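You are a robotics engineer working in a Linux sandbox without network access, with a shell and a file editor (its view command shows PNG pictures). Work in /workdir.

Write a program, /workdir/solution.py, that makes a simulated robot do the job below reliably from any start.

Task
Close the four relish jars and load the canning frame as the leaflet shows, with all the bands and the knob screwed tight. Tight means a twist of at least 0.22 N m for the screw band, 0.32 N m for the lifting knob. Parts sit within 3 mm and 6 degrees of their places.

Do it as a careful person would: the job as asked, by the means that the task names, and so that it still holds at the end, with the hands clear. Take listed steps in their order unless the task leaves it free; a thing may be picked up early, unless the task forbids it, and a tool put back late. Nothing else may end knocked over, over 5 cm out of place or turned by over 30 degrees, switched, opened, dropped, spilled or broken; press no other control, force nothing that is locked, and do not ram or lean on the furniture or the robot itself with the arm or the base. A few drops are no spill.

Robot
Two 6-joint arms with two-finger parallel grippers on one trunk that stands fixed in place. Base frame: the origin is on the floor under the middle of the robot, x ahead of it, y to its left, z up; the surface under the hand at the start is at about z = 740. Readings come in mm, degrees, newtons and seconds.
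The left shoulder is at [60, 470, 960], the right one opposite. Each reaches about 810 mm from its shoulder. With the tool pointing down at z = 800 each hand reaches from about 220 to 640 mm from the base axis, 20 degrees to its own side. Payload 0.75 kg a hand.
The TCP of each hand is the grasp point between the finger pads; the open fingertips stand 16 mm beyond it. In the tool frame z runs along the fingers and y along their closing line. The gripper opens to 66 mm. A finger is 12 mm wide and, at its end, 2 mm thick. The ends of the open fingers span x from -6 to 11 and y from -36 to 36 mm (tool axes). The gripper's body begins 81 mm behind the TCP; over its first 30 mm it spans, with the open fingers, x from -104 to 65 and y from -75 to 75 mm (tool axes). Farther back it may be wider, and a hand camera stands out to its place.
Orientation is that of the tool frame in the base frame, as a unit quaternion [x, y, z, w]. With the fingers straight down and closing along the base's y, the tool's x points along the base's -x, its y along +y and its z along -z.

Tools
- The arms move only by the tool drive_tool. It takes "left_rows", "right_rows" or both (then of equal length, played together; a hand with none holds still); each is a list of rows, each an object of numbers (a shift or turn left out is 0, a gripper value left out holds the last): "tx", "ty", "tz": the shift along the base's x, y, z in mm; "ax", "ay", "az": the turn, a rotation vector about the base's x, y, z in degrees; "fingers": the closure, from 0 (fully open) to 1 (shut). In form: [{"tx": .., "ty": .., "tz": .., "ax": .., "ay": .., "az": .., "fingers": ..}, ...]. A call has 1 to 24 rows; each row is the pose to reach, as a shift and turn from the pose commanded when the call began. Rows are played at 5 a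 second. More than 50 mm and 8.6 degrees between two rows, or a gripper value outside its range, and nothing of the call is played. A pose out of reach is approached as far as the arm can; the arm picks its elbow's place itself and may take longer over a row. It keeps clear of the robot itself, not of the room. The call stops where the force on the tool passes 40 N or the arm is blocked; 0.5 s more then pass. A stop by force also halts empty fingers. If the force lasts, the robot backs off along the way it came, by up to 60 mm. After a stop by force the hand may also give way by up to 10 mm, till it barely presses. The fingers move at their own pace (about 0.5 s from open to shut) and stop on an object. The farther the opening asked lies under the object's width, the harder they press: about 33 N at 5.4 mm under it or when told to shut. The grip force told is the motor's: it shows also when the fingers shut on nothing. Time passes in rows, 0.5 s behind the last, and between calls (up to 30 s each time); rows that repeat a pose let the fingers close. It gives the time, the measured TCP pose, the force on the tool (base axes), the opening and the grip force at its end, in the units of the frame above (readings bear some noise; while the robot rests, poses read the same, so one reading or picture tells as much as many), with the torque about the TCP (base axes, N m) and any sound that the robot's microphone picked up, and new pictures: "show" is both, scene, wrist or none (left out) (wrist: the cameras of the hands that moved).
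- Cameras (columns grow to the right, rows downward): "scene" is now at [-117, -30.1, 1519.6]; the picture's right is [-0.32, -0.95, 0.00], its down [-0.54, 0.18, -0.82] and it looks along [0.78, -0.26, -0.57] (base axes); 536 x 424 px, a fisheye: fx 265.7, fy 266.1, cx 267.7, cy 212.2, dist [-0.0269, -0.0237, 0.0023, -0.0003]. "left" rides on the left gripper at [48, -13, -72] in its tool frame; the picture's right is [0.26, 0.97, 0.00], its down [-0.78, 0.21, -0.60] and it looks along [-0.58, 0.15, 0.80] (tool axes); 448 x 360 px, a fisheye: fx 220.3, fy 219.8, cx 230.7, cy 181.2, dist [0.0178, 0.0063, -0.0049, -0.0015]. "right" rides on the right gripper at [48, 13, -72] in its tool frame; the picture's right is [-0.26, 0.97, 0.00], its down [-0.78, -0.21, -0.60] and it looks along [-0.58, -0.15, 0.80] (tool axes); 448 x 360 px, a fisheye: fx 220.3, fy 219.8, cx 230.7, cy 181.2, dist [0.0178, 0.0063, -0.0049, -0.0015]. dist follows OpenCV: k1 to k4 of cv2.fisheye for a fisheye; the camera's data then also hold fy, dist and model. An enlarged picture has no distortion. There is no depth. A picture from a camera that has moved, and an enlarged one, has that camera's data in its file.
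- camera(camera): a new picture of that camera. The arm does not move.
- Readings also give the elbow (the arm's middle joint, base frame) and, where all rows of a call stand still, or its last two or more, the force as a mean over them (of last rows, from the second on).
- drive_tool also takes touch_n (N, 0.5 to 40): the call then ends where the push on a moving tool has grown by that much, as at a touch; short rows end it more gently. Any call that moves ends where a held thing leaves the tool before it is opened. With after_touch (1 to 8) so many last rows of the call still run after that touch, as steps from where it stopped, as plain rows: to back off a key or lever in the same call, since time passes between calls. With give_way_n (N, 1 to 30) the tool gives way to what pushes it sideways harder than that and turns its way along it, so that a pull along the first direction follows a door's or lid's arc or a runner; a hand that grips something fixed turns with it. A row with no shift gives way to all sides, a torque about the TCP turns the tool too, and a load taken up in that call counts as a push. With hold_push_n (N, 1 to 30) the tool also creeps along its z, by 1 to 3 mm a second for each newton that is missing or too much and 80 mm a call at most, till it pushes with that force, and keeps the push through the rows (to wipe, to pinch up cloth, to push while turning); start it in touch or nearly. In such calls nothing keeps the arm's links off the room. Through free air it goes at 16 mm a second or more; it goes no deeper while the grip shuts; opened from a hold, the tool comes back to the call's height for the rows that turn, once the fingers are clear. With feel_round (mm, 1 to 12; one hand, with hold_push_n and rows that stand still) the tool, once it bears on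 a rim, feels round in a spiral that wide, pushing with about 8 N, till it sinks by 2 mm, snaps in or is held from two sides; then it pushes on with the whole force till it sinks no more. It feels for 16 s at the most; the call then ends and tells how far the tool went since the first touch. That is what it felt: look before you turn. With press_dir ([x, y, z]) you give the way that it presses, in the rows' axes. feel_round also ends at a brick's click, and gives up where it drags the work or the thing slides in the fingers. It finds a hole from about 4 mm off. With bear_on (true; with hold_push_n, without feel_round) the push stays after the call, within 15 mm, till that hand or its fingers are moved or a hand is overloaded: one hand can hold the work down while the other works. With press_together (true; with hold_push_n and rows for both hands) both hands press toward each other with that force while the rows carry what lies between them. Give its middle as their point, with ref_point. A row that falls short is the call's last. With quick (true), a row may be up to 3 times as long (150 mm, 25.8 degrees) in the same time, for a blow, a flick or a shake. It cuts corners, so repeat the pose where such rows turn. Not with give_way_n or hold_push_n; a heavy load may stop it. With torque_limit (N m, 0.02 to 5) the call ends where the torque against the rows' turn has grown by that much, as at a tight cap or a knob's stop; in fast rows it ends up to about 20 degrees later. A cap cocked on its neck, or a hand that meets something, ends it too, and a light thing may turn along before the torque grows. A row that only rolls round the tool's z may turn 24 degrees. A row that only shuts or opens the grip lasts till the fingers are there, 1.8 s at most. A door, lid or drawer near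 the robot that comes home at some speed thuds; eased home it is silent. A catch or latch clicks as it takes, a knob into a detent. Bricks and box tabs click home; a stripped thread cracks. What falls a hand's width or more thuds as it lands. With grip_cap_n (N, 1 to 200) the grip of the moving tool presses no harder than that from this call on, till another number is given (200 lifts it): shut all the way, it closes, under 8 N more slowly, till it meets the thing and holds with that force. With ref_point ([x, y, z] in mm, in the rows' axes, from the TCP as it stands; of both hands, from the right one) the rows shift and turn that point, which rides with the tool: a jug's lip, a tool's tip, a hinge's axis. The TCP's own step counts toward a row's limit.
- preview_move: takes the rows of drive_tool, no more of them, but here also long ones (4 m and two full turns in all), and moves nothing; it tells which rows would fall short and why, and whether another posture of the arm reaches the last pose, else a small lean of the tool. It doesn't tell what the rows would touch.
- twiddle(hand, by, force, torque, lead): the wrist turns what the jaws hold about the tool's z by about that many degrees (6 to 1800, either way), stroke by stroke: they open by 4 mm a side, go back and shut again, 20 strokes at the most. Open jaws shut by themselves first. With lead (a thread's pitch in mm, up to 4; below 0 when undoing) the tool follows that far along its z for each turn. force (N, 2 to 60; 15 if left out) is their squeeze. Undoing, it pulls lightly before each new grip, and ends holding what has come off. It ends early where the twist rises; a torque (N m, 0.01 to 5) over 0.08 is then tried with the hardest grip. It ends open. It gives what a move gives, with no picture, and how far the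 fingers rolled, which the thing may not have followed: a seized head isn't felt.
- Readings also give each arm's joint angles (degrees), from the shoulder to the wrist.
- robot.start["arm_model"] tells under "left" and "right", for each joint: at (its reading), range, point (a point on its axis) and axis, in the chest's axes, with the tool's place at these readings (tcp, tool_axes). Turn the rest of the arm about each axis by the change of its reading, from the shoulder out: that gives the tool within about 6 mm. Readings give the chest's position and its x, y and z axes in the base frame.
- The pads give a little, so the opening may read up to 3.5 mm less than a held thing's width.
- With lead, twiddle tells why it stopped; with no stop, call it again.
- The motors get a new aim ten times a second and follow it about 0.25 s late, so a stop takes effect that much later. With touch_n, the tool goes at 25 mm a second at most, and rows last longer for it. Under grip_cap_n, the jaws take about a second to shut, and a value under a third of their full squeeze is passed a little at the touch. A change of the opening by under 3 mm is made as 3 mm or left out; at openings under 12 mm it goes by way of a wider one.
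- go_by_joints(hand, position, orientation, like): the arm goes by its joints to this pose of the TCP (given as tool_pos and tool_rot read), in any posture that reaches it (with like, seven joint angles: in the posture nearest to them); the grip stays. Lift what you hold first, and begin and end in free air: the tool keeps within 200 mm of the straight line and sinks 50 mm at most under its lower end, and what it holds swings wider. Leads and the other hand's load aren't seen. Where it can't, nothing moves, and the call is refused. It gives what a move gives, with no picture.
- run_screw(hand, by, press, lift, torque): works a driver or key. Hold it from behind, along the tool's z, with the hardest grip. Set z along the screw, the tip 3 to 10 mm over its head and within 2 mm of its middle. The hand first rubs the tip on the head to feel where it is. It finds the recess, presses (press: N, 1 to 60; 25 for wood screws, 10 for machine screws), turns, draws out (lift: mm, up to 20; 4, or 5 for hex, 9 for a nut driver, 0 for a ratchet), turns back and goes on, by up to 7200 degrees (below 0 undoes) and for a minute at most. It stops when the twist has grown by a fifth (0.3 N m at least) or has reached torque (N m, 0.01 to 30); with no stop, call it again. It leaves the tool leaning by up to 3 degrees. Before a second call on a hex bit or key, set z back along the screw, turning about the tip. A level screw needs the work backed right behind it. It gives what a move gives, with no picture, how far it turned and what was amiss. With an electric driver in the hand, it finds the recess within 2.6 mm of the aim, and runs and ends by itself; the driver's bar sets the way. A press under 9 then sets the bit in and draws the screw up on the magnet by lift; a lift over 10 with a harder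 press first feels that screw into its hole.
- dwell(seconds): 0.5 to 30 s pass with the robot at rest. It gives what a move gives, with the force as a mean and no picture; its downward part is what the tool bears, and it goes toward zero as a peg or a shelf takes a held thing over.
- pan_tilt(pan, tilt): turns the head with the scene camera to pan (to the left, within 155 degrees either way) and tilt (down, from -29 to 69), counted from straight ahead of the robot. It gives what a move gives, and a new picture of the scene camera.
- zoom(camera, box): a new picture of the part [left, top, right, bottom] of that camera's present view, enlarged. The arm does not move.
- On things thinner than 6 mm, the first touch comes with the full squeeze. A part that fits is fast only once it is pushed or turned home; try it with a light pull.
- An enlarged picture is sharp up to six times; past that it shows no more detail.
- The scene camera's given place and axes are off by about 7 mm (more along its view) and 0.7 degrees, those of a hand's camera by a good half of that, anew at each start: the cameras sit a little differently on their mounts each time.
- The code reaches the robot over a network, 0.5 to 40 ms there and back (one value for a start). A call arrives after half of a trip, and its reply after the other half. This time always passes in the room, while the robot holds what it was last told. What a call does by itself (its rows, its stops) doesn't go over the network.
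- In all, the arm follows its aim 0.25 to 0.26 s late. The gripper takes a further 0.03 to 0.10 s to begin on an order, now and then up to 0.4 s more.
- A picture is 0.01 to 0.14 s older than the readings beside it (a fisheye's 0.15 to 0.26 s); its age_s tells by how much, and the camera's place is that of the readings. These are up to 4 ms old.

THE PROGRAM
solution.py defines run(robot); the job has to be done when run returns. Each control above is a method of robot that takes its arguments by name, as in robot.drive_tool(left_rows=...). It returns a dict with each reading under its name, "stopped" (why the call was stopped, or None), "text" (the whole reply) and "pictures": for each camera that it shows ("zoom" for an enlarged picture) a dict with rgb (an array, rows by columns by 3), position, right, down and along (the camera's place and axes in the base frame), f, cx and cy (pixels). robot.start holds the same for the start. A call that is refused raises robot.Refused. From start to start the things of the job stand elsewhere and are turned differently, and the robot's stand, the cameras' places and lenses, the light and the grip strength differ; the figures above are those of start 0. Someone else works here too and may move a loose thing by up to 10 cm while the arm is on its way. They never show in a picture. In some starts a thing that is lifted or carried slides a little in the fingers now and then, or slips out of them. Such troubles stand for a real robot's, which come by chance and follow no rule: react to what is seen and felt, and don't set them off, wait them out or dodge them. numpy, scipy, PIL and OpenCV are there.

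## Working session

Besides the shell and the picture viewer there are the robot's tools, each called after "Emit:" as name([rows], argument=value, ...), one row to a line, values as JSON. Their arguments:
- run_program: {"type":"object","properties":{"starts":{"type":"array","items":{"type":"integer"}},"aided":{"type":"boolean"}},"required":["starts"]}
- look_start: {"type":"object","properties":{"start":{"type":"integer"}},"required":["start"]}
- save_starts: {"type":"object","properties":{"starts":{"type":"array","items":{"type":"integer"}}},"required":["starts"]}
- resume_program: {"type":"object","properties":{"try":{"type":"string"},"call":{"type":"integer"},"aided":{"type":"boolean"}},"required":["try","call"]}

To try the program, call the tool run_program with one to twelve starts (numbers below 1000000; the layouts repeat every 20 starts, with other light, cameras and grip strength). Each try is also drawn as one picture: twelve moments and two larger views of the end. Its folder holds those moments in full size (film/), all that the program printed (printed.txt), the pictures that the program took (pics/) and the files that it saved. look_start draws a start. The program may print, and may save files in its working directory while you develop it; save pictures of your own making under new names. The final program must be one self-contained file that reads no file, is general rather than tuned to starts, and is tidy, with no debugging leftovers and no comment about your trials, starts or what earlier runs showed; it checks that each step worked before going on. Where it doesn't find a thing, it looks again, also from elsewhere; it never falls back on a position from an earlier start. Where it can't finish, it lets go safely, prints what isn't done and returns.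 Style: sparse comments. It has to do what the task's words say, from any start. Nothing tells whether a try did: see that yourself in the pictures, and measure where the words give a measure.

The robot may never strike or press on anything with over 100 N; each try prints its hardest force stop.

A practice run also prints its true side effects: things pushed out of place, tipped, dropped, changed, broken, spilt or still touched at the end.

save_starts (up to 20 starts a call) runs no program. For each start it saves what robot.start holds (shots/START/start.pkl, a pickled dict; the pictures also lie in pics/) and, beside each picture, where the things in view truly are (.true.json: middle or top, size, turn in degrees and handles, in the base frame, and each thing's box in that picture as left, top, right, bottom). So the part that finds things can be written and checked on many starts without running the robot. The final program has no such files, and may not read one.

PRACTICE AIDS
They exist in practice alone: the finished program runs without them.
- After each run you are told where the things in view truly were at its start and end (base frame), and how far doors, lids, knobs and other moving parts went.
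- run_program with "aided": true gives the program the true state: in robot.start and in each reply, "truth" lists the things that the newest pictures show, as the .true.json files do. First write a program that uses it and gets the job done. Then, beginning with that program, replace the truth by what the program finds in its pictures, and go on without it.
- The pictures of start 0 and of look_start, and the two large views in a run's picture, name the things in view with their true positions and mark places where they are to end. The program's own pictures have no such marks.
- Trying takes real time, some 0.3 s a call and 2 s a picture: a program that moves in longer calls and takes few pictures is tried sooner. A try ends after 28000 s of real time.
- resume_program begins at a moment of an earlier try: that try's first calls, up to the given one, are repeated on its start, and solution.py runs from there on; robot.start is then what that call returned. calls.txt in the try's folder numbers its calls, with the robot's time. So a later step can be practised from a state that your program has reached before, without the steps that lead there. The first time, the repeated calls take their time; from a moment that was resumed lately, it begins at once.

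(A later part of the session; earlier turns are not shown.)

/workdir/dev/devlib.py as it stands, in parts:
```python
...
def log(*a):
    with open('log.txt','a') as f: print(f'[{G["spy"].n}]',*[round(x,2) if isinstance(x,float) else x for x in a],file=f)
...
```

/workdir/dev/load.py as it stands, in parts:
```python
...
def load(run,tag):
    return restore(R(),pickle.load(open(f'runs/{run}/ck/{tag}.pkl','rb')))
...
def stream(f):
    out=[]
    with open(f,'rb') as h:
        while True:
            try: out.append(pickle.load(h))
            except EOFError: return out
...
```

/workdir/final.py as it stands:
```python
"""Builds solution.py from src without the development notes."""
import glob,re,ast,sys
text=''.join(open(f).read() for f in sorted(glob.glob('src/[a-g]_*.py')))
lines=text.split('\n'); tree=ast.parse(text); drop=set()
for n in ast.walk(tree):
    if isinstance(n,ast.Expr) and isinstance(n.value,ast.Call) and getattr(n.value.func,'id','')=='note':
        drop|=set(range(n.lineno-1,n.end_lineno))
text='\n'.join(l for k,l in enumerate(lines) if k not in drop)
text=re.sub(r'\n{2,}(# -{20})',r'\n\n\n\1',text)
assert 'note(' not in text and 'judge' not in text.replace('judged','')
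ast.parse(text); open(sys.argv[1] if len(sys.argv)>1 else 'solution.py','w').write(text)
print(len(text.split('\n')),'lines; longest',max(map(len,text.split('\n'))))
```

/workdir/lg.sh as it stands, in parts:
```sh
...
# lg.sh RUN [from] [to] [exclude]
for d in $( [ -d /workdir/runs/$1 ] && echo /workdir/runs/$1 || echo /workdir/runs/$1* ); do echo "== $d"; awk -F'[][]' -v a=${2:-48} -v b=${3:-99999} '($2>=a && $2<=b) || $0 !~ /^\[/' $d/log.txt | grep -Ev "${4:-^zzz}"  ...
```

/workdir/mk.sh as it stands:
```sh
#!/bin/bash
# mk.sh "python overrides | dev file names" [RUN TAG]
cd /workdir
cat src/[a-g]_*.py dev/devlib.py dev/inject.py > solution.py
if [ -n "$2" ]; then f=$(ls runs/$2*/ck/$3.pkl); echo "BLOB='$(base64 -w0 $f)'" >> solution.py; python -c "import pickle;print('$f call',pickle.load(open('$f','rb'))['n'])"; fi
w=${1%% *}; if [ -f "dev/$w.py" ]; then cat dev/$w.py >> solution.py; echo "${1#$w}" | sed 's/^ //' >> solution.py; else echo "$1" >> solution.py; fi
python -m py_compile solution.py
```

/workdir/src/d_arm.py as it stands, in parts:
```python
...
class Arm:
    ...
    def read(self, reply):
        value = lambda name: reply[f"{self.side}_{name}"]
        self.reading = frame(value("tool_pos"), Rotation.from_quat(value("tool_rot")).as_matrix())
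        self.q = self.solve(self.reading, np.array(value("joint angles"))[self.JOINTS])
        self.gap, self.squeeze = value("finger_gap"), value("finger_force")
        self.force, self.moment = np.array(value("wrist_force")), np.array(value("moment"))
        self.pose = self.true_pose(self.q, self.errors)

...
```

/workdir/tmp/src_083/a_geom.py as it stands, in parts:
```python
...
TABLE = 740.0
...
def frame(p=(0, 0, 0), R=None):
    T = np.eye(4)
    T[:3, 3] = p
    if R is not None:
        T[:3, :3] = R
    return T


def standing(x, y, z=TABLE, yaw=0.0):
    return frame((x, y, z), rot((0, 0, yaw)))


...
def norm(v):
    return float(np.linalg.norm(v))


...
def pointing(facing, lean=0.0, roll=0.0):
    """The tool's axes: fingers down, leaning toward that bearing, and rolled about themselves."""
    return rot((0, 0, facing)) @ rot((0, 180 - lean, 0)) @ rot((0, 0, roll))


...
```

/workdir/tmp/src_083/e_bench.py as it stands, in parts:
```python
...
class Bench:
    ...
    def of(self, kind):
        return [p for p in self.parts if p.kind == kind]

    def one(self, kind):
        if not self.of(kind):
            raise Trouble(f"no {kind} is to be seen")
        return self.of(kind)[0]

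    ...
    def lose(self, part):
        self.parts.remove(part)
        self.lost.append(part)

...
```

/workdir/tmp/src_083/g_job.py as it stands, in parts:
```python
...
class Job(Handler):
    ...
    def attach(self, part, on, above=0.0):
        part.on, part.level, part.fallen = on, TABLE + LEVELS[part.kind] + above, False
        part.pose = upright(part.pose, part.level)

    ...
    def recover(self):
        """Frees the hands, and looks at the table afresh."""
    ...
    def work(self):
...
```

Emit:
run_program(starts=[217,201,203,208,209,218,200,202,204,207], aided=true)

```text
start 217: the program ran to its end; ended at 376 s after 231 calls; force stops 0; side effects: none; picture: runs/085_start217/film.png
truly, at the start (base frame, mm): canning frame base middle [611.0, -22.0, 799.0], turned -88.0 degrees; jar spacer plate middle [581.0, 173.0, 765.0], turned -6.0 degrees; corn relish jar middle [490.0, 315.0, 778.0], turned -94.0 degrees; sealing ring middle [407.0, 167.0, 749.0], turned -91.0 degrees; jar lid middle [497.0, -221.0, 746.0], turned -85.0 degrees; corn relish jar middle [735.0, 312.0, 778.0], turned 172.0 degrees; sealing ring middle [445.0, 86.0, 748.0], turned -84.0 degrees; jar lid middle [405.0, -146.0, 746.0], turned -128.0 degrees; corn relish jar middle [575.0, 330.0, 778.0], turned -178.0 degrees; sealing ring middle [442.0, 19.0, 749.0], turned -91.0 degrees; jar lid middle [402.0, -317.0, 746.0], turned -62.0 degrees; corn relish jar middle [388.0, 306.0, 778.0], turned 71.0 degrees; sealing ring middle [445.0, -65.0, 748.0], turned -84.0 degrees; jar lid middle [404.0, -490.0, 746.0], turned 94.0 degrees; hold-down cross middle [630.0, -230.0, 749.0], turned -90.0 degrees; screw band middle [713.0, -397.0,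 749.0], turned 31.0 degrees
truly, at the end (base frame, mm): canning frame base middle [569.0, 188.0, 799.0], turned -84.0 degrees; jar spacer plate middle [568.0, 188.0, 771.0], turned -84.0 degrees; corn relish jar middle [524.0, 224.0, 784.0], turned -105.0 degrees; sealing ring middle [407.0, 167.0, 749.0], turned -91.0 degrees; jar lid middle [497.0, -221.0, 746.0], turned -85.0 degrees; sealing ring middle [445.0, 86.0, 748.0], turned -84.0 degrees; jar lid middle [405.0, -146.0, 746.0], turned -128.0 degrees; corn relish jar middle [575.0, 330.0, 778.0], turned -178.0 degrees; sealing ring middle [442.0, 19.0, 749.0], turned -91.0 degrees; jar lid middle [402.0, -317.0, 746.0], turned -62.0 degrees; corn relish jar middle [388.0, 306.0, 778.0], turned 71.0 degrees; sealing ring middle [445.0, -65.0, 748.0], turned -84.0 degrees; jar lid middle [404.0, -490.0, 746.0], turned 94.0 degrees; hold-down cross middle [630.0, -230.0, 749.0], turned -90.0 degrees; screw band middle [713.0, -397.0, 749.0], turned 31.0 degrees; screw band middle [623.0, -433.0, 749.0], turned -123.0 degrees
158 trouble injected drop
Setback: injected drop.
last jar1 real 633

start 201: the program ran to its end; ended at 411 s after 254 calls; force stops 0; side effects: none; picture: runs/085_start201/film.png
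truly, at the start (base frame, mm): canning frame base middle [569.0, -65.0, 799.0], turned 173.0 degrees; jar spacer plate middle [606.0, 143.0, 765.0], turned -91.0 degrees; corn relish jar middle [685.0, 301.0, 778.0], turned 83.0 degrees; sealing ring middle [453.0, 145.0, 746.0], turned -110.0 degrees; jar lid middle [406.0, -210.0, 746.0], turned 161.0 degrees; corn relish jar middle [556.0, 288.0, 778.0], turned 78.0 degrees; sealing ring middle [404.0, 22.0, 748.0], turned -88.0 degrees; jar lid middle [602.0, -497.0, 746.0], turned 77.0 degrees; corn relish jar middle [557.0, 378.0, 778.0], turned 162.0 degrees; sealing ring middle [419.0, -42.0, 750.0], turned -90.0 degrees; jar lid middle [404.0, -369.0, 746.0], turned -84.0 degrees; corn relish jar middle [461.0, 252.0, 778.0], turned 85.0 degrees; sealing ring middle [426.0, -136.0, 747.0], turned -87.0 degrees; jar lid middle [474.0, -460.0, 746.0], turned -26.0 degrees; hold-down cross middle [628.0, -252.0, 749.0], turned -96.0 degrees; screw band middle [508.0, -225.0, 749.0], turned 78.0 degrees
truly, at the end (base frame, mm): canning frame base middle [582.0, 155.0, 799.0], turned 168.0 degrees; jar spacer plate middle [581.0, 156.0, 771.0], turned -102.0 degrees; corn relish jar middle [685.0, 301.0, 778.0], turned 83.0 degrees; sealing ring middle [453.0, 145.0, 746.0], turned -110.0 degrees; jar lid middle [406.0, -210.0, 746.0], turned 161.0 degrees; corn relish jar middle [550.0, 206.0, 784.0], turned 37.0 degrees; sealing ring middle [404.0, 22.0, 748.0], turned -88.0 degrees; jar lid middle [602.0, -497.0, 746.0], turned 77.0 degrees; corn relish jar middle [557.0, 378.0, 778.0], turned 162.0 degrees; sealing ring middle [419.0, -42.0, 750.0], turned -90.0 degrees; jar lid middle [404.0, -369.0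, 746.0], turned -84.0 degrees; corn relish jar middle [432.0, 303.0, 778.0], turned 67.0 degrees; sealing ring middle [426.0, -136.0, 747.0], turned -87.0 degrees; jar lid middle [474.0, -460.0, 746.0], turned -26.0 degrees; hold-down cross middle [628.0, -252.0, 749.0], turned -96.0 degrees; screw band middle [508.0, -225.0, 749.0], turned 78.0 degrees
156 trouble injected drop
Setback: injected drop.
206 trouble stopped in row 10 (left hand): the held thing left the tool; the commanded pose is now the measured one
Setback: stopped in row 10 (left hand): the held thing left the tool; the commanded pose is now the measured one.
last jar1 real 664

start 203: the program ran to its end; ended at 439 s after 276 calls; force stops 0; side effects: none; picture: runs/085_start203/film.png
truly, at the start (base frame, mm): canning frame base middle [614.0, 28.0, 799.0], turned -91.0 degrees; jar spacer plate middle [605.0, 242.0, 765.0], turned -96.0 degrees; corn relish jar middle [742.0, 272.0, 778.0], turned 84.0 degrees; sealing ring middle [422.0, 270.0, 742.0], turned -91.0 degrees; jar lid middle [412.0, -107.0, 746.0], turned -50.0 degrees; corn relish jar middle [523.0, 504.0, 778.0], turned 55.0 degrees; sealing ring middle [430.0, 163.0, 750.0], turned -90.0 degrees; jar lid middle [410.0, -211.0, 746.0], turned -44.0 degrees; corn relish jar middle [631.0, 431.0, 778.0], turned 70.0 degrees; sealing ring middle [463.0, 65.0, 742.0], turned -94.0 degrees; jar lid middle [425.0, -310.0, 746.0], turned 161.0 degrees; corn relish jar middle [428.0, 436.0, 778.0], turned -165.0 degrees; sealing ring middle [425.0, -22.0, 750.0], turned -86.0 degrees; jar lid middle [629.0, -325.0, 746.0], turned 93.0 degrees; hold-down cross middle [621.0, -144.0, 749.0], turned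 -89.0 degrees; screw band middle [497.0, -114.0, 749.0], turned 76.0 degrees
truly, at the end (base frame, mm): canning frame base middle [577.0, 304.0, 799.0], turned -90.0 degrees; jar spacer plate middle [577.0, 304.0, 771.0], turned -179.0 degrees; corn relish jar middle [742.0, 272.0, 778.0], turned 84.0 degrees; sealing ring middle [422.0, 270.0, 742.0], turned -91.0 degrees; jar lid middle [412.0, -107.0, 746.0], turned -50.0 degrees; corn relish jar middle [523.0, 504.0, 778.0], turned 55.0 degrees; sealing ring middle [430.0, 163.0, 750.0], turned -90.0 degrees; jar lid middle [410.0, -211.0, 746.0], turned -44.0 degrees; corn relish jar middle [631.0, 431.0, 778.0], turned 70.0 degrees; sealing ring middle [463.0, 65.0, 742.0], turned -94.0 degrees; jar lid middle [425.0, -310.0, 746.0], turned 161.0 degrees; corn relish jar middle [536.0, 344.0, 784.0], turned 115.0 degrees; sealing ring middle [425.0, -22.0, 750.0], turned -86.0 degrees; jar lid middle [629.0, -325.0, 746.0], turned 93.0 degrees; hold-down cross middle [621.0, -144.0, 749.0], turned -89.0 degrees; screw band middle [497.0, -114.0, 749.0], turned 76.0 degrees
97 trouble stopped in row 8 (left hand): the held thing left the tool; the commanded pose is now the measured one
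Setback: stopped in row 8 (left hand): the held thing left the tool; the commanded pose is now the measured one.
207 trouble injected drop
Setback: injected drop.
last jar1 real 682

start 208: the program ran to its end; ended at 385 s after 240 calls; force stops 0; side effects: none; picture: runs/085_start208/film.png
truly, at the start (base frame, mm): canning frame base middle [591.0, -68.0, 799.0], turned -86.0 degrees; jar spacer plate middle [576.0, 154.0, 765.0], turned -79.0 degrees; corn relish jar middle [487.0, 307.0, 778.0], turned 37.0 degrees; sealing ring middle [424.0, 157.0, 747.0], turned -89.0 degrees; jar lid middle [430.0, -292.0, 746.0], turned -80.0 degrees; corn relish jar middle [636.0, 338.0, 778.0], turned -53.0 degrees; sealing ring middle [427.0, 46.0, 750.0], turned -94.0 degrees; jar lid middle [485.0, -410.0, 746.0], turned 166.0 degrees; corn relish jar middle [733.0, 304.0, 778.0], turned 26.0 degrees; sealing ring middle [425.0, -41.0, 750.0], turned -90.0 degrees; jar lid middle [393.0, -395.0, 746.0], turned 54.0 degrees; corn relish jar middle [400.0, 301.0, 778.0], turned -172.0 degrees; sealing ring middle [405.0, -137.0, 746.0], turned -91.0 degrees; jar lid middle [619.0, -577.0, 746.0], turned -69.0 degrees; hold-down cross middle [624.0, -258.0, 749.0], turned -83.0 degrees; screw band middle [503.0, -221.0, 749.0], turned 94.0 degrees
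truly, at the end (base frame, mm): canning frame base middle [549.0, 173.0, 799.0], turned -93.0 degrees; jar spacer plate middle [549.0, 174.0, 771.0], turned 178.0 degrees; corn relish jar middle [510.0, 215.0, 784.0], turned -22.0 degrees; sealing ring middle [424.0, 157.0, 747.0], turned -89.0 degrees; jar lid middle [430.0, -292.0, 746.0], turned -80.0 degrees; corn relish jar middle [636.0, 338.0, 778.0], turned -53.0 degrees; sealing ring middle [427.0, 46.0, 750.0], turned -94.0 degrees; jar lid middle [485.0, -410.0, 746.0], turned 166.0 degrees; corn relish jar middle [733.0, 304.0, 778.0], turned 26.0 degrees; sealing ring middle [425.0, -41.0, 750.0], turned -90.0 degrees; jar lid middle [393.0, -395.0, 746.0], turned 54.0 degrees; corn relish jar middle [400.0, 301.0, 778.0], turned -172.0 degrees; sealing ring middle [405.0, -137.0, 746.0], turned -91.0 degrees; jar lid middle [619.0, -577.0, 746.0], turned -69.0 degrees; hold-down cross middle [624.0, -258.0, 749.0], turned -83.0 degrees; screw band middle [503.0, -221.0, 749.0], turned 94.0 degrees
167 trouble injected drop
Setback: injected drop.
last jar1 real 674

start 209: the program ran to its end; ended at 406 s after 251 calls; force stops 0; side effects: none; picture: runs/085_start209/film.png
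truly, at the start (base frame, mm): canning frame base middle [584.0, -16.0, 799.0], turned -95.0 degrees; jar spacer plate middle [607.0, 175.0, 765.0], turned -89.0 degrees; corn relish jar middle [701.0, 411.0, 778.0], turned -49.0 degrees; sealing ring middle [442.0, 209.0, 746.0], turned -91.0 degrees; jar lid middle [430.0, -381.0, 746.0], turned -112.0 degrees; corn relish jar middle [460.0, 327.0, 778.0], turned -12.0 degrees; sealing ring middle [447.0, 82.0, 748.0], turned -92.0 degrees; jar lid middle [413.0, -300.0, 746.0], turned 52.0 degrees; corn relish jar middle [471.0, 440.0, 778.0], turned -162.0 degrees; sealing ring middle [424.0, 15.0, 750.0], turned -85.0 degrees; jar lid middle [718.0, -506.0, 746.0], turned 117.0 degrees; corn relish jar middle [585.0, 425.0, 778.0], turned -91.0 degrees; sealing ring middle [425.0, -52.0, 750.0], turned -93.0 degrees; jar lid middle [598.0, -494.0, 746.0], turned 34.0 degrees; hold-down cross middle [631.0, -220.0, 749.0], turned -91.0 degrees; screw band middle [414.0, -168.0, 749.0], turned 52.0 degrees
truly, at the end (base frame, mm): canning frame base middle [570.0, 297.0, 799.0], turned -105.0 degrees; jar spacer plate middle [569.0, 298.0, 771.0], turned -105.0 degrees; corn relish jar middle [701.0, 411.0, 778.0], turned -49.0 degrees; sealing ring middle [442.0, 209.0, 746.0], turned -91.0 degrees; jar lid middle [430.0, -381.0, 746.0], turned -112.0 degrees; corn relish jar middle [539.0, 349.0, 784.0], turned 75.0 degrees; sealing ring middle [447.0, 82.0, 748.0], turned -92.0 degrees; jar lid middle [413.0, -300.0, 746.0], turned 52.0 degrees; corn relish jar middle [471.0, 440.0, 778.0], turned -162.0 degrees; sealing ring middle [424.0, 15.0, 750.0], turned -85.0 degrees; jar lid middle [718.0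, -506.0, 746.0], turned 117.0 degrees; corn relish jar middle [585.0, 425.0, 778.0], turned -91.0 degrees; sealing ring middle [425.0, -52.0, 750.0], turned -93.0 degrees; jar lid middle [598.0, -494.0, 746.0], turned 34.0 degrees; hold-down cross middle [631.0, -220.0, 749.0], turned -91.0 degrees; screw band middle [414.0, -168.0, 749.0], turned 52.0 degrees
157 trouble injected drop
Setback: injected drop.
last jar1 real 686

start 218: the program ran to its end; ended at 447 s after 266 calls; force stops 0; side effects: none; picture: runs/085_start218/film.png
truly, at the start (base frame, mm): canning frame base middle [567.0, -32.0, 799.0], turned -87.0 degrees; jar spacer plate middle [580.0, 192.0, 765.0], turned 115.0 degrees; corn relish jar middle [743.0, 244.0, 778.0], turned -1.0 degrees; sealing ring middle [425.0, 165.0, 750.0], turned -90.0 degrees; jar lid middle [406.0, -282.0, 746.0], turned -119.0 degrees; corn relish jar middle [559.0, 394.0, 778.0], turned -73.0 degrees; sealing ring middle [404.0, 92.0, 748.0], turned -95.0 degrees; jar lid middle [400.0, -189.0, 746.0], turned -60.0 degrees; corn relish jar middle [703.0, 435.0, 778.0], turned -170.0 degrees; sealing ring middle [425.0, 9.0, 750.0], turned -90.0 degrees; jar lid middle [529.0, -365.0, 746.0], turned -109.0 degrees; corn relish jar middle [452.0, 395.0, 778.0], turned -117.0 degrees; sealing ring middle [409.0, -95.0, 746.0], turned -80.0 degrees; jar lid middle [549.0, -516.0, 746.0], turned 84.0 degrees; hold-down cross middle [629.0, -225.0, 749.0], turned -92.0 degrees; screw band middle [501.0, -165.0, 749.0], turned 87.0 degrees
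truly, at the end (base frame, mm): canning frame base middle [539.0, 235.0, 799.0], turned -94.0 degrees; jar spacer plate middle [540.0, 235.0, 771.0], turned 177.0 degrees; corn relish jar middle [743.0, 244.0, 778.0], turned -1.0 degrees; sealing ring middle [425.0, 165.0, 750.0], turned -90.0 degrees; jar lid middle [406.0, -282.0, 746.0], turned -119.0 degrees; corn relish jar middle [559.0, 394.0, 778.0], turned -73.0 degrees; sealing ring middle [404.0, 92.0, 748.0], turned -95.0 degrees; jar lid middle [400.0, -189.0, 746.0], turned -60.0 degrees; sealing ring middle [425.0, 9.0, 750.0], turned -90.0 degrees; jar lid middle [529.0, -365.0, 746.0], turned -109.0 degrees; corn relish jar middle [500.0, 277.0, 784.0], turned -68.0 degrees; sealing ring middle [409.0, -95.0, 746.0], turned -80.0 degrees; jar lid middle [549.0, -516.0, 746.0], turned 84.0 degrees; hold-down cross middle [629.0, -225.0, 749.0], turned -92.0 degrees; screw band middle [501.0, -165.0, 749.0], turned 87.0 degrees; screw band middle [490.0, -245.0, 749.0], turned 58.0 degrees
83 trouble stopped in row 10 (left hand): the held thing left the tool; the commanded pose is now the measured one
Setback: stopped in row 10 (left hand): the held thing left the tool; the commanded pose is now the measured one.
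188 trouble injected drop
Setback: injected drop.
last jar1 real 699

start 200: the program ran to its end; ended at 362 s after 226 calls; force stops 0; side effects: none; picture: runs/085_start200/film.png
truly, at the start (base frame, mm): canning frame base middle [576.0, -3.0, 799.0], turned -94.0 degrees; jar spacer plate middle [566.0, 228.0, 765.0], turned 8.0 degrees; corn relish jar middle [646.0, 394.0, 778.0], turned 3.0 degrees; sealing ring middle [405.0, 196.0, 746.0], turned -91.0 degrees; jar lid middle [409.0, -175.0, 746.0], turned -101.0 degrees; corn relish jar middle [524.0, 381.0, 778.0], turned -29.0 degrees; sealing ring middle [401.0, 89.0, 747.0], turned -90.0 degrees; jar lid middle [419.0, -286.0, 746.0], turned -86.0 degrees; corn relish jar middle [420.0, 412.0, 778.0], turned -178.0 degrees; sealing ring middle [429.0, -4.0, 750.0], turned -94.0 degrees; jar lid middle [654.0, -450.0, 746.0], turned 117.0 degrees; corn relish jar middle [729.0, 354.0, 778.0], turned 92.0 degrees; sealing ring middle [407.0, -88.0, 746.0], turned -92.0 degrees; jar lid middle [399.0, -519.0, 746.0], turned -151.0 degrees; hold-down cross middle [618.0, -231.0, 749.0], turned -93.0 degrees; screw band middle [499.0, -150.0, 749.0], turned 108.0 degrees
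truly, at the end (base frame, mm): canning frame base middle [552.0, 248.0, 799.0], turned -95.0 degrees; jar spacer plate middle [551.0, 248.0, 771.0], turned -5.0 degrees; corn relish jar middle [646.0, 394.0, 778.0], turned 3.0 degrees; sealing ring middle [405.0, 196.0, 746.0], turned -91.0 degrees; jar lid middle [409.0, -175.0, 746.0], turned -101.0 degrees; corn relish jar middle [513.0, 293.0, 784.0], turned 72.0 degrees; sealing ring middle [401.0, 89.0, 747.0], turned -90.0 degrees; jar lid middle [419.0, -286.0, 746.0], turned -86.0 degrees; corn relish jar middle [420.0, 412.0, 778.0], turned -178.0 degrees; sealing ring middle [429.0, -4.0, 750.0], turned -94.0 degrees; jar lid middle [654.0, -450.0, 746.0], turned 117.0 degrees; corn relish jar middle [729.0, 354.0, 778.0], turned 92.0 degrees; sealing ring middle [407.0, -88.0, 746.0], turned -92.0 degrees; jar lid middle [399.0, -519.0, 746.0], turned -151.0 degrees; hold-down cross middle [618.0, -231.0, 749.0], turned -93.0 degrees; screw band middle [499.0, -150.0, 749.0], turned 108.0 degrees
156 trouble injected drop
Setback: injected drop.
last jar1 real 644

start 202: the program ran to its end; ended at 363 s after 215 calls; force stops 0; side effects: none; picture: runs/085_start202/film.png
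truly, at the start (base frame, mm): canning frame base middle [556.0, -20.0, 799.0], turned -95.0 degrees; jar spacer plate middle [578.0, 177.0, 765.0], turned -83.0 degrees; corn relish jar middle [726.0, 339.0, 778.0], turned 140.0 degrees; sealing ring middle [430.0, 224.0, 742.0], turned -100.0 degrees; jar lid middle [405.0, -494.0, 746.0], turned -99.0 degrees; corn relish jar middle [495.0, 443.0, 778.0], turned 149.0 degrees; sealing ring middle [425.0, 87.0, 750.0], turned -90.0 degrees; jar lid middle [526.0, -505.0, 746.0], turned 17.0 degrees; corn relish jar middle [603.0, 322.0, 778.0], turned -8.0 degrees; sealing ring middle [425.0, 9.0, 750.0], turned -90.0 degrees; jar lid middle [439.0, -377.0, 746.0], turned 67.0 degrees; corn relish jar middle [417.0, 334.0, 778.0], turned -170.0 degrees; sealing ring middle [423.0, -66.0, 750.0], turned -84.0 degrees; jar lid middle [490.0, -254.0, 746.0], turned 4.0 degrees; hold-down cross middle [630.0, -230.0, 749.0], turned -90.0 degrees; screw band middle [403.0, -171.0, 749.0], turned -19.0 degrees
truly, at the end (base frame, mm): canning frame base middle [559.0, 187.0, 799.0], turned -101.0 degrees; jar spacer plate middle [558.0, 187.0, 771.0], turned -101.0 degrees; sealing ring middle [430.0, 224.0, 742.0], turned -100.0 degrees; jar lid middle [405.0, -494.0, 746.0], turned -99.0 degrees; corn relish jar middle [495.0, 443.0, 778.0], turned 149.0 degrees; sealing ring middle [425.0, 87.0, 750.0], turned -90.0 degrees; jar lid middle [526.0, -505.0, 746.0], turned 17.0 degrees; corn relish jar middle [603.0, 322.0, 778.0], turned -8.0 degrees; sealing ring middle [425.0, 9.0, 750.0], turned -90.0 degrees; jar lid middle [439.0, -377.0, 746.0], turned 67.0 degrees; corn relish jar middle [524.0, 234.0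, 784.0], turned 131.0 degrees; sealing ring middle [423.0, -66.0, 750.0], turned -84.0 degrees; jar lid middle [490.0, -254.0, 746.0], turned 4.0 degrees; hold-down cross middle [630.0, -230.0, 749.0], turned -90.0 degrees; screw band middle [403.0, -171.0, 749.0], turned -19.0 degrees; screw band middle [582.0, -341.0, 749.0], turned -93.0 degrees
141 trouble injected drop
Setback: injected drop.
last jar1 real 654

start 204: the program ran to its end; ended at 364 s after 235 calls; force stops 0; side effects: none; picture: runs/085_start204/film.png
truly, at the start (base frame, mm): canning frame base middle [605.0, 70.0, 799.0], turned -90.0 degrees; jar spacer plate middle [578.0, 262.0, 765.0], turned -95.0 degrees; corn relish jar middle [752.0, 353.0, 778.0], turned 116.0 degrees; sealing ring middle [426.0, 260.0, 750.0], turned -101.0 degrees; jar lid middle [705.0, -297.0, 746.0], turned 180.0 degrees; corn relish jar middle [673.0, 523.0, 778.0], turned -173.0 degrees; sealing ring middle [404.0, 183.0, 748.0], turned -87.0 degrees; jar lid middle [496.0, -141.0, 746.0], turned 95.0 degrees; corn relish jar middle [439.0, 446.0, 778.0], turned 119.0 degrees; sealing ring middle [422.0, 94.0, 750.0], turned -88.0 degrees; jar lid middle [418.0, -388.0, 746.0], turned 93.0 degrees; corn relish jar middle [554.0, 450.0, 778.0], turned -135.0 degrees; sealing ring middle [425.0, 31.0, 750.0], turned -90.0 degrees; jar lid middle [415.0, -218.0, 746.0], turned -95.0 degrees; hold-down cross middle [620.0, -116.0, 749.0], turned -89.0 degrees; screw band middle [616.0, -323.0, 749.0], turned -36.0 degrees
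truly, at the end (base frame, mm): canning frame base middle [550.0, 316.0, 799.0], turned -90.0 degrees; jar spacer plate middle [549.0, 316.0, 771.0], turned -90.0 degrees; corn relish jar middle [752.0, 353.0, 778.0], turned 116.0 degrees; sealing ring middle [426.0, 260.0, 750.0], turned -101.0 degrees; jar lid middle [705.0, -297.0, 746.0], turned 180.0 degrees; corn relish jar middle [673.0, 523.0, 778.0], turned -173.0 degrees; sealing ring middle [404.0, 183.0, 748.0], turned -87.0 degrees; jar lid middle [496.0, -141.0, 746.0], turned 95.0 degrees; corn relish jar middle [507.0, 358.0, 784.0], turned 25.0 degrees; sealing ring middle [422.0, 94.0, 750.0], turned -88.0 degrees; jar lid middle [418.0, -388.0, 746.0], turned 93.0 degrees; corn relish jar middle [554.0, 450.0, 778.0], turned -135.0 degrees; sealing ring middle [425.0, 31.0, 750.0], turned -90.0 degrees; jar lid middle [415.0, -218.0, 746.0], turned -95.0 degrees; hold-down cross middle [620.0, -116.0, 749.0], turned -89.0 degrees; screw band middle [616.0, -323.0, 749.0], turned -36.0 degrees
164 trouble injected drop
Setback: injected drop.
last jar1 real 625

start 207: the program ran to its end; ended at 371 s after 233 calls; force stops 0; side effects: none; picture: runs/085_start207/film.png
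truly, at the start (base frame, mm): canning frame base middle [582.0, 68.0, 799.0], turned -109.0 degrees; jar spacer plate middle [612.0, 299.0, 765.0], turned -87.0 degrees; corn relish jar middle [737.0, 431.0, 778.0], turned -175.0 degrees; sealing ring middle [439.0, 318.0, 742.0], turned -87.0 degrees; jar lid middle [395.0, -87.0, 746.0], turned 64.0 degrees; corn relish jar middle [437.0, 517.0, 778.0], turned 26.0 degrees; sealing ring middle [447.0, 227.0, 748.0], turned -88.0 degrees; jar lid middle [492.0, -294.0, 746.0], turned 84.0 degrees; corn relish jar middle [442.0, 405.0, 778.0], turned 39.0 degrees; sealing ring middle [408.0, 110.0, 749.0], turned -87.0 degrees; jar lid middle [420.0, -264.0, 746.0], turned -74.0 degrees; corn relish jar middle [679.0, 532.0, 778.0], turned -92.0 degrees; sealing ring middle [403.0, 6.0, 746.0], turned -95.0 degrees; jar lid middle [443.0, -389.0, 746.0], turned -91.0 degrees; hold-down cross middle [628.0, -132.0, 749.0], turned -85.0 degrees; screw band middle [723.0, -309.0, 749.0], turned 158.0 degrees
truly, at the end (base frame, mm): canning frame base middle [591.0, 365.0, 799.0], turned -113.0 degrees; jar spacer plate middle [591.0, 365.0, 771.0], turned -113.0 degrees; sealing ring middle [439.0, 318.0, 742.0], turned -87.0 degrees; jar lid middle [395.0, -87.0, 746.0], turned 64.0 degrees; corn relish jar middle [535.0, 343.0, 784.0], turned 87.0 degrees; sealing ring middle [447.0, 227.0, 748.0], turned -88.0 degrees; jar lid middle [492.0, -294.0, 746.0], turned 84.0 degrees; corn relish jar middle [442.0, 405.0, 778.0], turned 39.0 degrees; sealing ring middle [408.0, 110.0, 749.0], turned -87.0 degrees; jar lid middle [420.0, -264.0, 746.0], turned -74.0 degrees; corn relish jar middle [679.0, 532.0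, 778.0], turned -92.0 degrees; sealing ring middle [403.0, 6.0, 746.0], turned -95.0 degrees; jar lid middle [443.0, -389.0, 746.0], turned -91.0 degrees; hold-down cross middle [628.0, -132.0, 749.0], turned -85.0 degrees; screw band middle [723.0, -309.0, 749.0], turned 158.0 degrees; screw band middle [478.0, -161.0, 749.0], turned 101.0 degrees
157 trouble injected drop
Setback: injected drop.
last jar1 real 683
```

```bash
cd /workdir; for d in runs/085_start*; do echo "== $d"; sed -n '/INJECT/,$p' $d/log.txt | grep -E 'HUNT|at grasp jar|grip jar' | head -3 | sed 's/np.int64//g; s/np.float64//g; s/, around=0.0//; s/\(roll=[-0-9]*\)\.[0-9]*/\1/' | cut -c1-140; done; python - <<'EOF'
exec(open('/workdir/dev/load.py').read())
for d in sorted(glob.glob('runs/085_start*')):
    n0=int([l for l in open(d+'/log.txt') if 'INJECT' in l][0].split(']')[0][1:])
    t=[r for r in stream(d+'/trace.pkl') if r['n']>n0 and 'close_on' in r['stack'] and 'lower' in r['stack']]
    n1=t[0]['n']; t=[r for r in t if r['n']<n1+10]
    print(d[-3:],'closing-line tilt %.0f'%np.degrees(np.arcsin(abs(t[-1]['pose'][2,1]))),'max force on the way in %.1f'%max(norm(r['force']) for r in t))
EOF
```

```text
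== runs/085_start200
[170] HUNT jar [513.   30.6 792.1] 0.9 [533.8  31.6 767. ] tilt 90 err [ 4.3  4.4 -1. ] tilt 90/90
[180] at grasp jar Grasp(facing=(0), lean=45, roll=175) [ 0.8  1.6 -0.6] [-2.5  4.3  2.4]
[183] grip jar 0.89 [ 0.4 -0.6 -0.2 -0.4] err [ 5.1  5.1 -0.3] tilt 90/90 [37.3  0.6 45.2]
== runs/085_start201
[170] HUNT jar [531.1 -37.9 791.9] 0.88 [541.5 -59.2 765.3] tilt 90 err [ 6.4  5.3 -2.5] tilt 90/90
[181] at grasp jar Grasp(facing=(-60), lean=45, roll=37) [-0.3  0.7 -1. ] [-4.   3.   1.6]
[184] grip jar 0.74 [-0.1 -0.1  2.  -0.2] err [6.6 4.8 1.1] tilt 90/90 [-37.7   1.2  39.9]
== runs/085_start202
[155] HUNT jar [574.3 -20.5 792.8] 0.91 [599.9 -21.7 765.2] tilt 90 err [ 1.2  0.2 -2.5] tilt 90/90
[167] at grasp jar Grasp(facing=(-15), lean=45, roll=-4) [ 0.6  0.1 -2.5] [-1.6  3.3  1. ]
[170] grip jar 0.82 [ 0.8  0.5 -0.2  0.1] err [ 2.9  3.1 -0.8] tilt 89/90 [-33.5   0.6  44. ]
== runs/085_start203
[221] HUNT jar [581.8 120.  790.7] 0.95 [592.4  97.5 766.5] tilt 90 err [ 1.9  3.9 -1.4] tilt 90/90
[230] at grasp jar Grasp(facing=(-90), lean=40, roll=5) [-0.1 -0.4  0.3] [-6.2  2.5  0.6]
[233] grip jar 0.77 [-0.4 -0.2  1.8 -0.4] err [2.2 3.7 1.2] tilt 90/89 [-35.4   0.   41. ]
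== runs/085_start204
[178] HUNT jar [620.2  54.3 792.9] 0.94 [635.2  60.8 767.8] tilt 90 err [ 3.8  3.2 -0.1] tilt 90/90
[186] at grasp jar Grasp(facing=(0), lean=45, roll=5) [-1.3  1.9 -1.1] [-4.3  4.   1.9]
[189] grip jar 0.83 [ 0.1 -0.1  0.4 -0.9] err [4.1 4.  3.3] tilt 90/90 [-34.2  -0.3  45.2]
== runs/085_start207
[171] HUNT jar [636.2 165.7 792.4] 0.95 [656.6 173.5 766. ] tilt 90 err [ 2.5 -2.7 -2.1] tilt 90/90
[182] at grasp jar Grasp(facing=(15), lean=45, roll=172) [-0.3 -0.2 -0.9] [-4.1  4.4  1.5]
[185] grip jar 0.91 [-0.  -0.2 -0.1  0.8] err [ 2.  -3.7  0.1] tilt 90/90 [38.4  0.1 45.1]
== runs/085_start208
[181] HUNT jar [518.8 -42.7 791.5] 0.88 [540.6 -46.6 766.9] tilt 89 err [ 1.3  5.7 -0.8] tilt 89/90
[193] at grasp jar Grasp(facing=(-15), lean=45, roll=-13) [-0.   1.9 -2.9] [-2.5  5.2  1. ]
[196] grip jar 0.72 [ 0.3 -0.7  1.1 -1.9] err [4.3 6.7 2.4] tilt 90/89 [-35.2  -0.8  42.7]
== runs/085_start209
[171] HUNT jar [523.7 -55.3 792.8] 0.89 [546.3 -54.  767.6] tilt 90 err [ 2.5  1.9 -0.2] tilt 90/90
[199] at grasp jar Grasp(facing=(-15), lean=45, roll=173) [ 0.2  0.5 -1.2] [-3.2  5.6  3. ]
[202] grip jar 0.79 [ 1.3 -0.4  2.8  0.1] err [0.9 1.5 1.9] tilt 89/89 [40.8  0.9 44.2]
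== runs/085_start217
[172] HUNT jar [580.4  -1.6 792.4] 0.94 [602.2 -20.5 766.4] tilt 89 err [-1.3  5.9 -1.2] tilt 89/90
[183] at grasp jar Grasp(facing=(-15), lean=45, roll=-22) [-0.5  0.1 -1.4] [-4.5  4.9  1.8]
[186] grip jar 0.83 [ 0.2  0.6  1.  -0.3] err [-1.6  7.8  1. ] tilt 89/89 [-35.2   0.3  43. ]
== runs/085_start218
[202] HUNT jar [586.2  83.5 791.8] 0.94 [612.1  83.4 767. ] tilt 90 err [-5.   5.7 -1. ] tilt 90/90
[217] at grasp jar Grasp(facing=(15), lean=45, roll=8) [-1.3  1.6 -2. ] [-3.   4.1  2.1]
[220] grip jar 0.83 [ 0.1 -1.4  0.9 -1.7] err [-4.7  9.1  1.9] tilt 90/89 [-34.8  -0.8  43.7]
200 closing-line tilt 3 max force on the way in 5.6
201 closing-line tilt 25 max force on the way in 6.3
202 closing-line tilt 3 max force on the way in 7.0
203 closing-line tilt 3 max force on the way in 7.6
204 closing-line tilt 4 max force on the way in 6.2
207 closing-line tilt 6 max force on the way in 6.2
208 closing-line tilt 10 max force on the way in 7.3
209 closing-line tilt 1 max force on the way in 8.7
217 closing-line tilt 15 max force on the way in 7.3
218 closing-line tilt 6 max force on the way in 7.8
```

```bash
cd /workdir && cat > dev/g217.py <<'EOF'
def go(job):
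    for a in job.arms:
        a.read(job.robot.start); a.parked=True; a.held=None; a.command=frame((200,700*a.sign,1050),pointing(58*a.sign)); a.sense=np.zeros(6)
    base,plate=job.one('base'),job.one('plate'); base.pose=standing(516,321,TABLE,-79); plate.pose=standing(516,321,TABLE+6,-79); plate.done=True; job.attach(plate,base)
    J=job.of('jar')
    for jar,(x,y) in zip(J,((469,353),(482,274),(566,288))):
        jar.pose=standing(x,y); job.attach(jar,plate); jar.done=True
    J[3].pose=standing(560,150); J[3].fallen=True; job.lose(J[3]); job.unrest=1
    job.recover(); job.work()
EOF
./mk.sh "g217 G['max']=5; G['stop']='jar4'" 085_start217 begun
```

```text
runs/085_start217/ck/begun.pkl call 60
```

Emit:
resume_program(try="084_start217", call=314, aided=true)

```text
start 217: the program ran to its end; ended at 505 s after 69 calls; force stops 0; side effects: none; picture: runs/086_start217/film.png
truly, at the start (base frame, mm): canning frame base middle [611.0, -22.0, 799.0], turned -88.0 degrees; jar spacer plate middle [581.0, 173.0, 765.0], turned -6.0 degrees; corn relish jar middle [490.0, 315.0, 778.0], turned -94.0 degrees; sealing ring middle [407.0, 167.0, 749.0], turned -91.0 degrees; jar lid middle [497.0, -221.0, 746.0], turned -85.0 degrees; corn relish jar middle [735.0, 312.0, 778.0], turned 172.0 degrees; sealing ring middle [445.0, 86.0, 748.0], turned -84.0 degrees; jar lid middle [405.0, -146.0, 746.0], turned -128.0 degrees; corn relish jar middle [575.0, 330.0, 778.0], turned -178.0 degrees; sealing ring middle [442.0, 19.0, 749.0], turned -91.0 degrees; jar lid middle [402.0, -317.0, 746.0], turned -62.0 degrees; corn relish jar middle [388.0, 306.0, 778.0], turned 71.0 degrees; sealing ring middle [445.0, -65.0, 748.0], turned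 -84.0 degrees; jar lid middle [404.0, -490.0, 746.0], turned 94.0 degrees; hold-down cross middle [630.0, -230.0, 749.0], turned -90.0 degrees; screw band middle [713.0, -397.0, 749.0], turned 31.0 degrees
truly, at the end (base frame, mm): canning frame base middle [516.0, 317.0, 799.0], turned -79.0 degrees; jar spacer plate middle [516.0, 317.0, 771.0], turned -79.0 degrees; corn relish jar middle [469.0, 349.0, 784.0], turned -88.0 degrees; sealing ring middle [407.0, 167.0, 749.0], turned -91.0 degrees; jar lid middle [497.0, -221.0, 746.0], turned -85.0 degrees; corn relish jar middle [549.0, 365.0, 784.0], turned 59.0 degrees; sealing ring middle [445.0, 86.0, 748.0], turned -84.0 degrees; jar lid middle [405.0, -146.0, 746.0], turned -128.0 degrees; corn relish jar middle [482.0, 270.0, 784.0], turned -144.0 degrees; sealing ring middle [442.0, 19.0, 749.0], turned -91.0 degrees; jar lid middle [402.0, -317.0, 746.0], turned -62.0 degrees; corn relish jar middle [565.0, 284.0, 784.0], turned 75.0 degrees; sealing ring middle [445.0, -65.0, 748.0], turned -84.0 degrees; jar lid middle [404.0, -490.0, 746.0], turned 94.0 degrees; hold-down cross middle [630.0, -230.0, 749.0], turned -90.0 degrees; screw band middle [713.0, -397.0, 749.0], turned 31.0 degrees
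last jar4 real 100
```

```bash
cd /workdir && python final.py && python lint.py solution.py; cp solution.py tmp/final_087.py; rm -rf tmp/src_087; cp -r src tmp/src_087; md5sum solution.py; wc solution.py; diff <(cat tmp/final_083.py) solution.py | head -150
```

```text
2434 lines; longest 120
unused local camera {'q'}
unused const GROUND
undefined set()
C 20 # ---------------------------------------------------------------- geometry
C 128 # ---------------------------------------------------------------- the parts' shapes
C 239 # Parts that may land upside down, and the height about which they then look much the same.
C 279 # ---------------------------------------------------------------- keeping clear
C 332 # The rails are the landmark of the table: its top, the leaflet and the wall are given from their middle.
C 358 # ---------------------------------------------------------------- fitting shapes to pictures
C 695 # ---------------------------------------------------------------- the arms
C 988 # ---------------------------------------------------------------- the cameras' picture of the table
C 1335 # ---------------------------------------------------------------- taking, carrying and setting down
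C 1347 # Where the pads meet a part, how far along the fingers that is, and the opening before and after.
C 1524 # A jar that has to lie is easiest to stand up with its mouth toward the left shoulder.
C 1855 # ---------------------------------------------------------------- the steps of the leaflet
C 2064 # Near holes first; of the last two the far one, so that no jar has to be lifted over another.
71e9f94e04cf8ec52bcd5822e22e0c04  solution.py
  2433  14690 116835 solution.py
916c916
<     def steps_for(self, down, aside):
---
>     def steps_for(self, down, aside, way=UP):
919c919
<         step = np.linalg.solve(slope.T @ slope + 1e-3 * np.eye(6), slope.T @ [0, 0, -down, 0, 0, 0])
---
>         step = np.linalg.solve(slope.T @ slope + 1e-3 * np.eye(6), slope.T @ np.r_[-down * way, 0, 0, 0])
932c932
<     def lower(self, point, pace=3.0, press=4.0):
---
>     def lower(self, point, pace=3.0, press=4.0, way=UP):
938c938
<             self.nudge(self.steps_for(down, .7 * miss), rows=1 + int(down / 5))
---
>             self.nudge(self.steps_for(down, .7 * (miss - miss[2] * way), way), rows=1 + int(down / 5))
1361a1362,1371
> def way_out(T):
>     """The steepest line on which the fingers slide off what lies between them, per millimetre of height."""
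>     way = UP - T[2, 1] * T[:3, 1]
>     return way / way[2] if .2 < abs(T[2, 1]) < .75 else UP
> 
> 
> def backed_off(T, height):
>     return up(frame(min(height, 35) * way_out(T)) @ T, max(0, height - 35))
> 
> 
1440c1450
<         return min(clearance(P + height * UP, others, enough) for height in (0, 12, 35))
---
>         return min(clearance(P + height * way_out(T), others, enough) for height in (0, 12, 35))
1471c1481
<             if self.passable(arm, [arm.drawn_in(up(T, 60)), self.aloft(arm, T, points)], points, 8):
---
>             if self.passable(arm, [arm.drawn_in(backed_off(T, 60)), self.aloft(arm, T, points)], points, 8):
1674c1684
<         self.travel(arm, up(grasp.pose(part), 62), opening)
---
>         self.travel(arm, backed_off(grasp.pose(part), 62), opening)
1676c1686
<         arm.move(up(grasp.pose(part), 22), 12)
---
>         arm.move(backed_off(grasp.pose(part), 22), 12)
1680,1682c1690,1692
<         point = apply(grasp.pose(part), arm.tip)
<         arm.settle(point + 22 * UP, 1.0, 6)
<         arm.lower(point - min(self.unrest, 2) * (part.kind == "ring") * UP, 3, 3)
---
>         point, way = apply(grasp.pose(part), arm.tip), way_out(grasp.pose(part))
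>         arm.settle(point + 22 * way, 1.0, 6)
>         arm.lower(point - min(self.unrest, 2) * (part.kind == "ring") * way, 3, 3, way)
```

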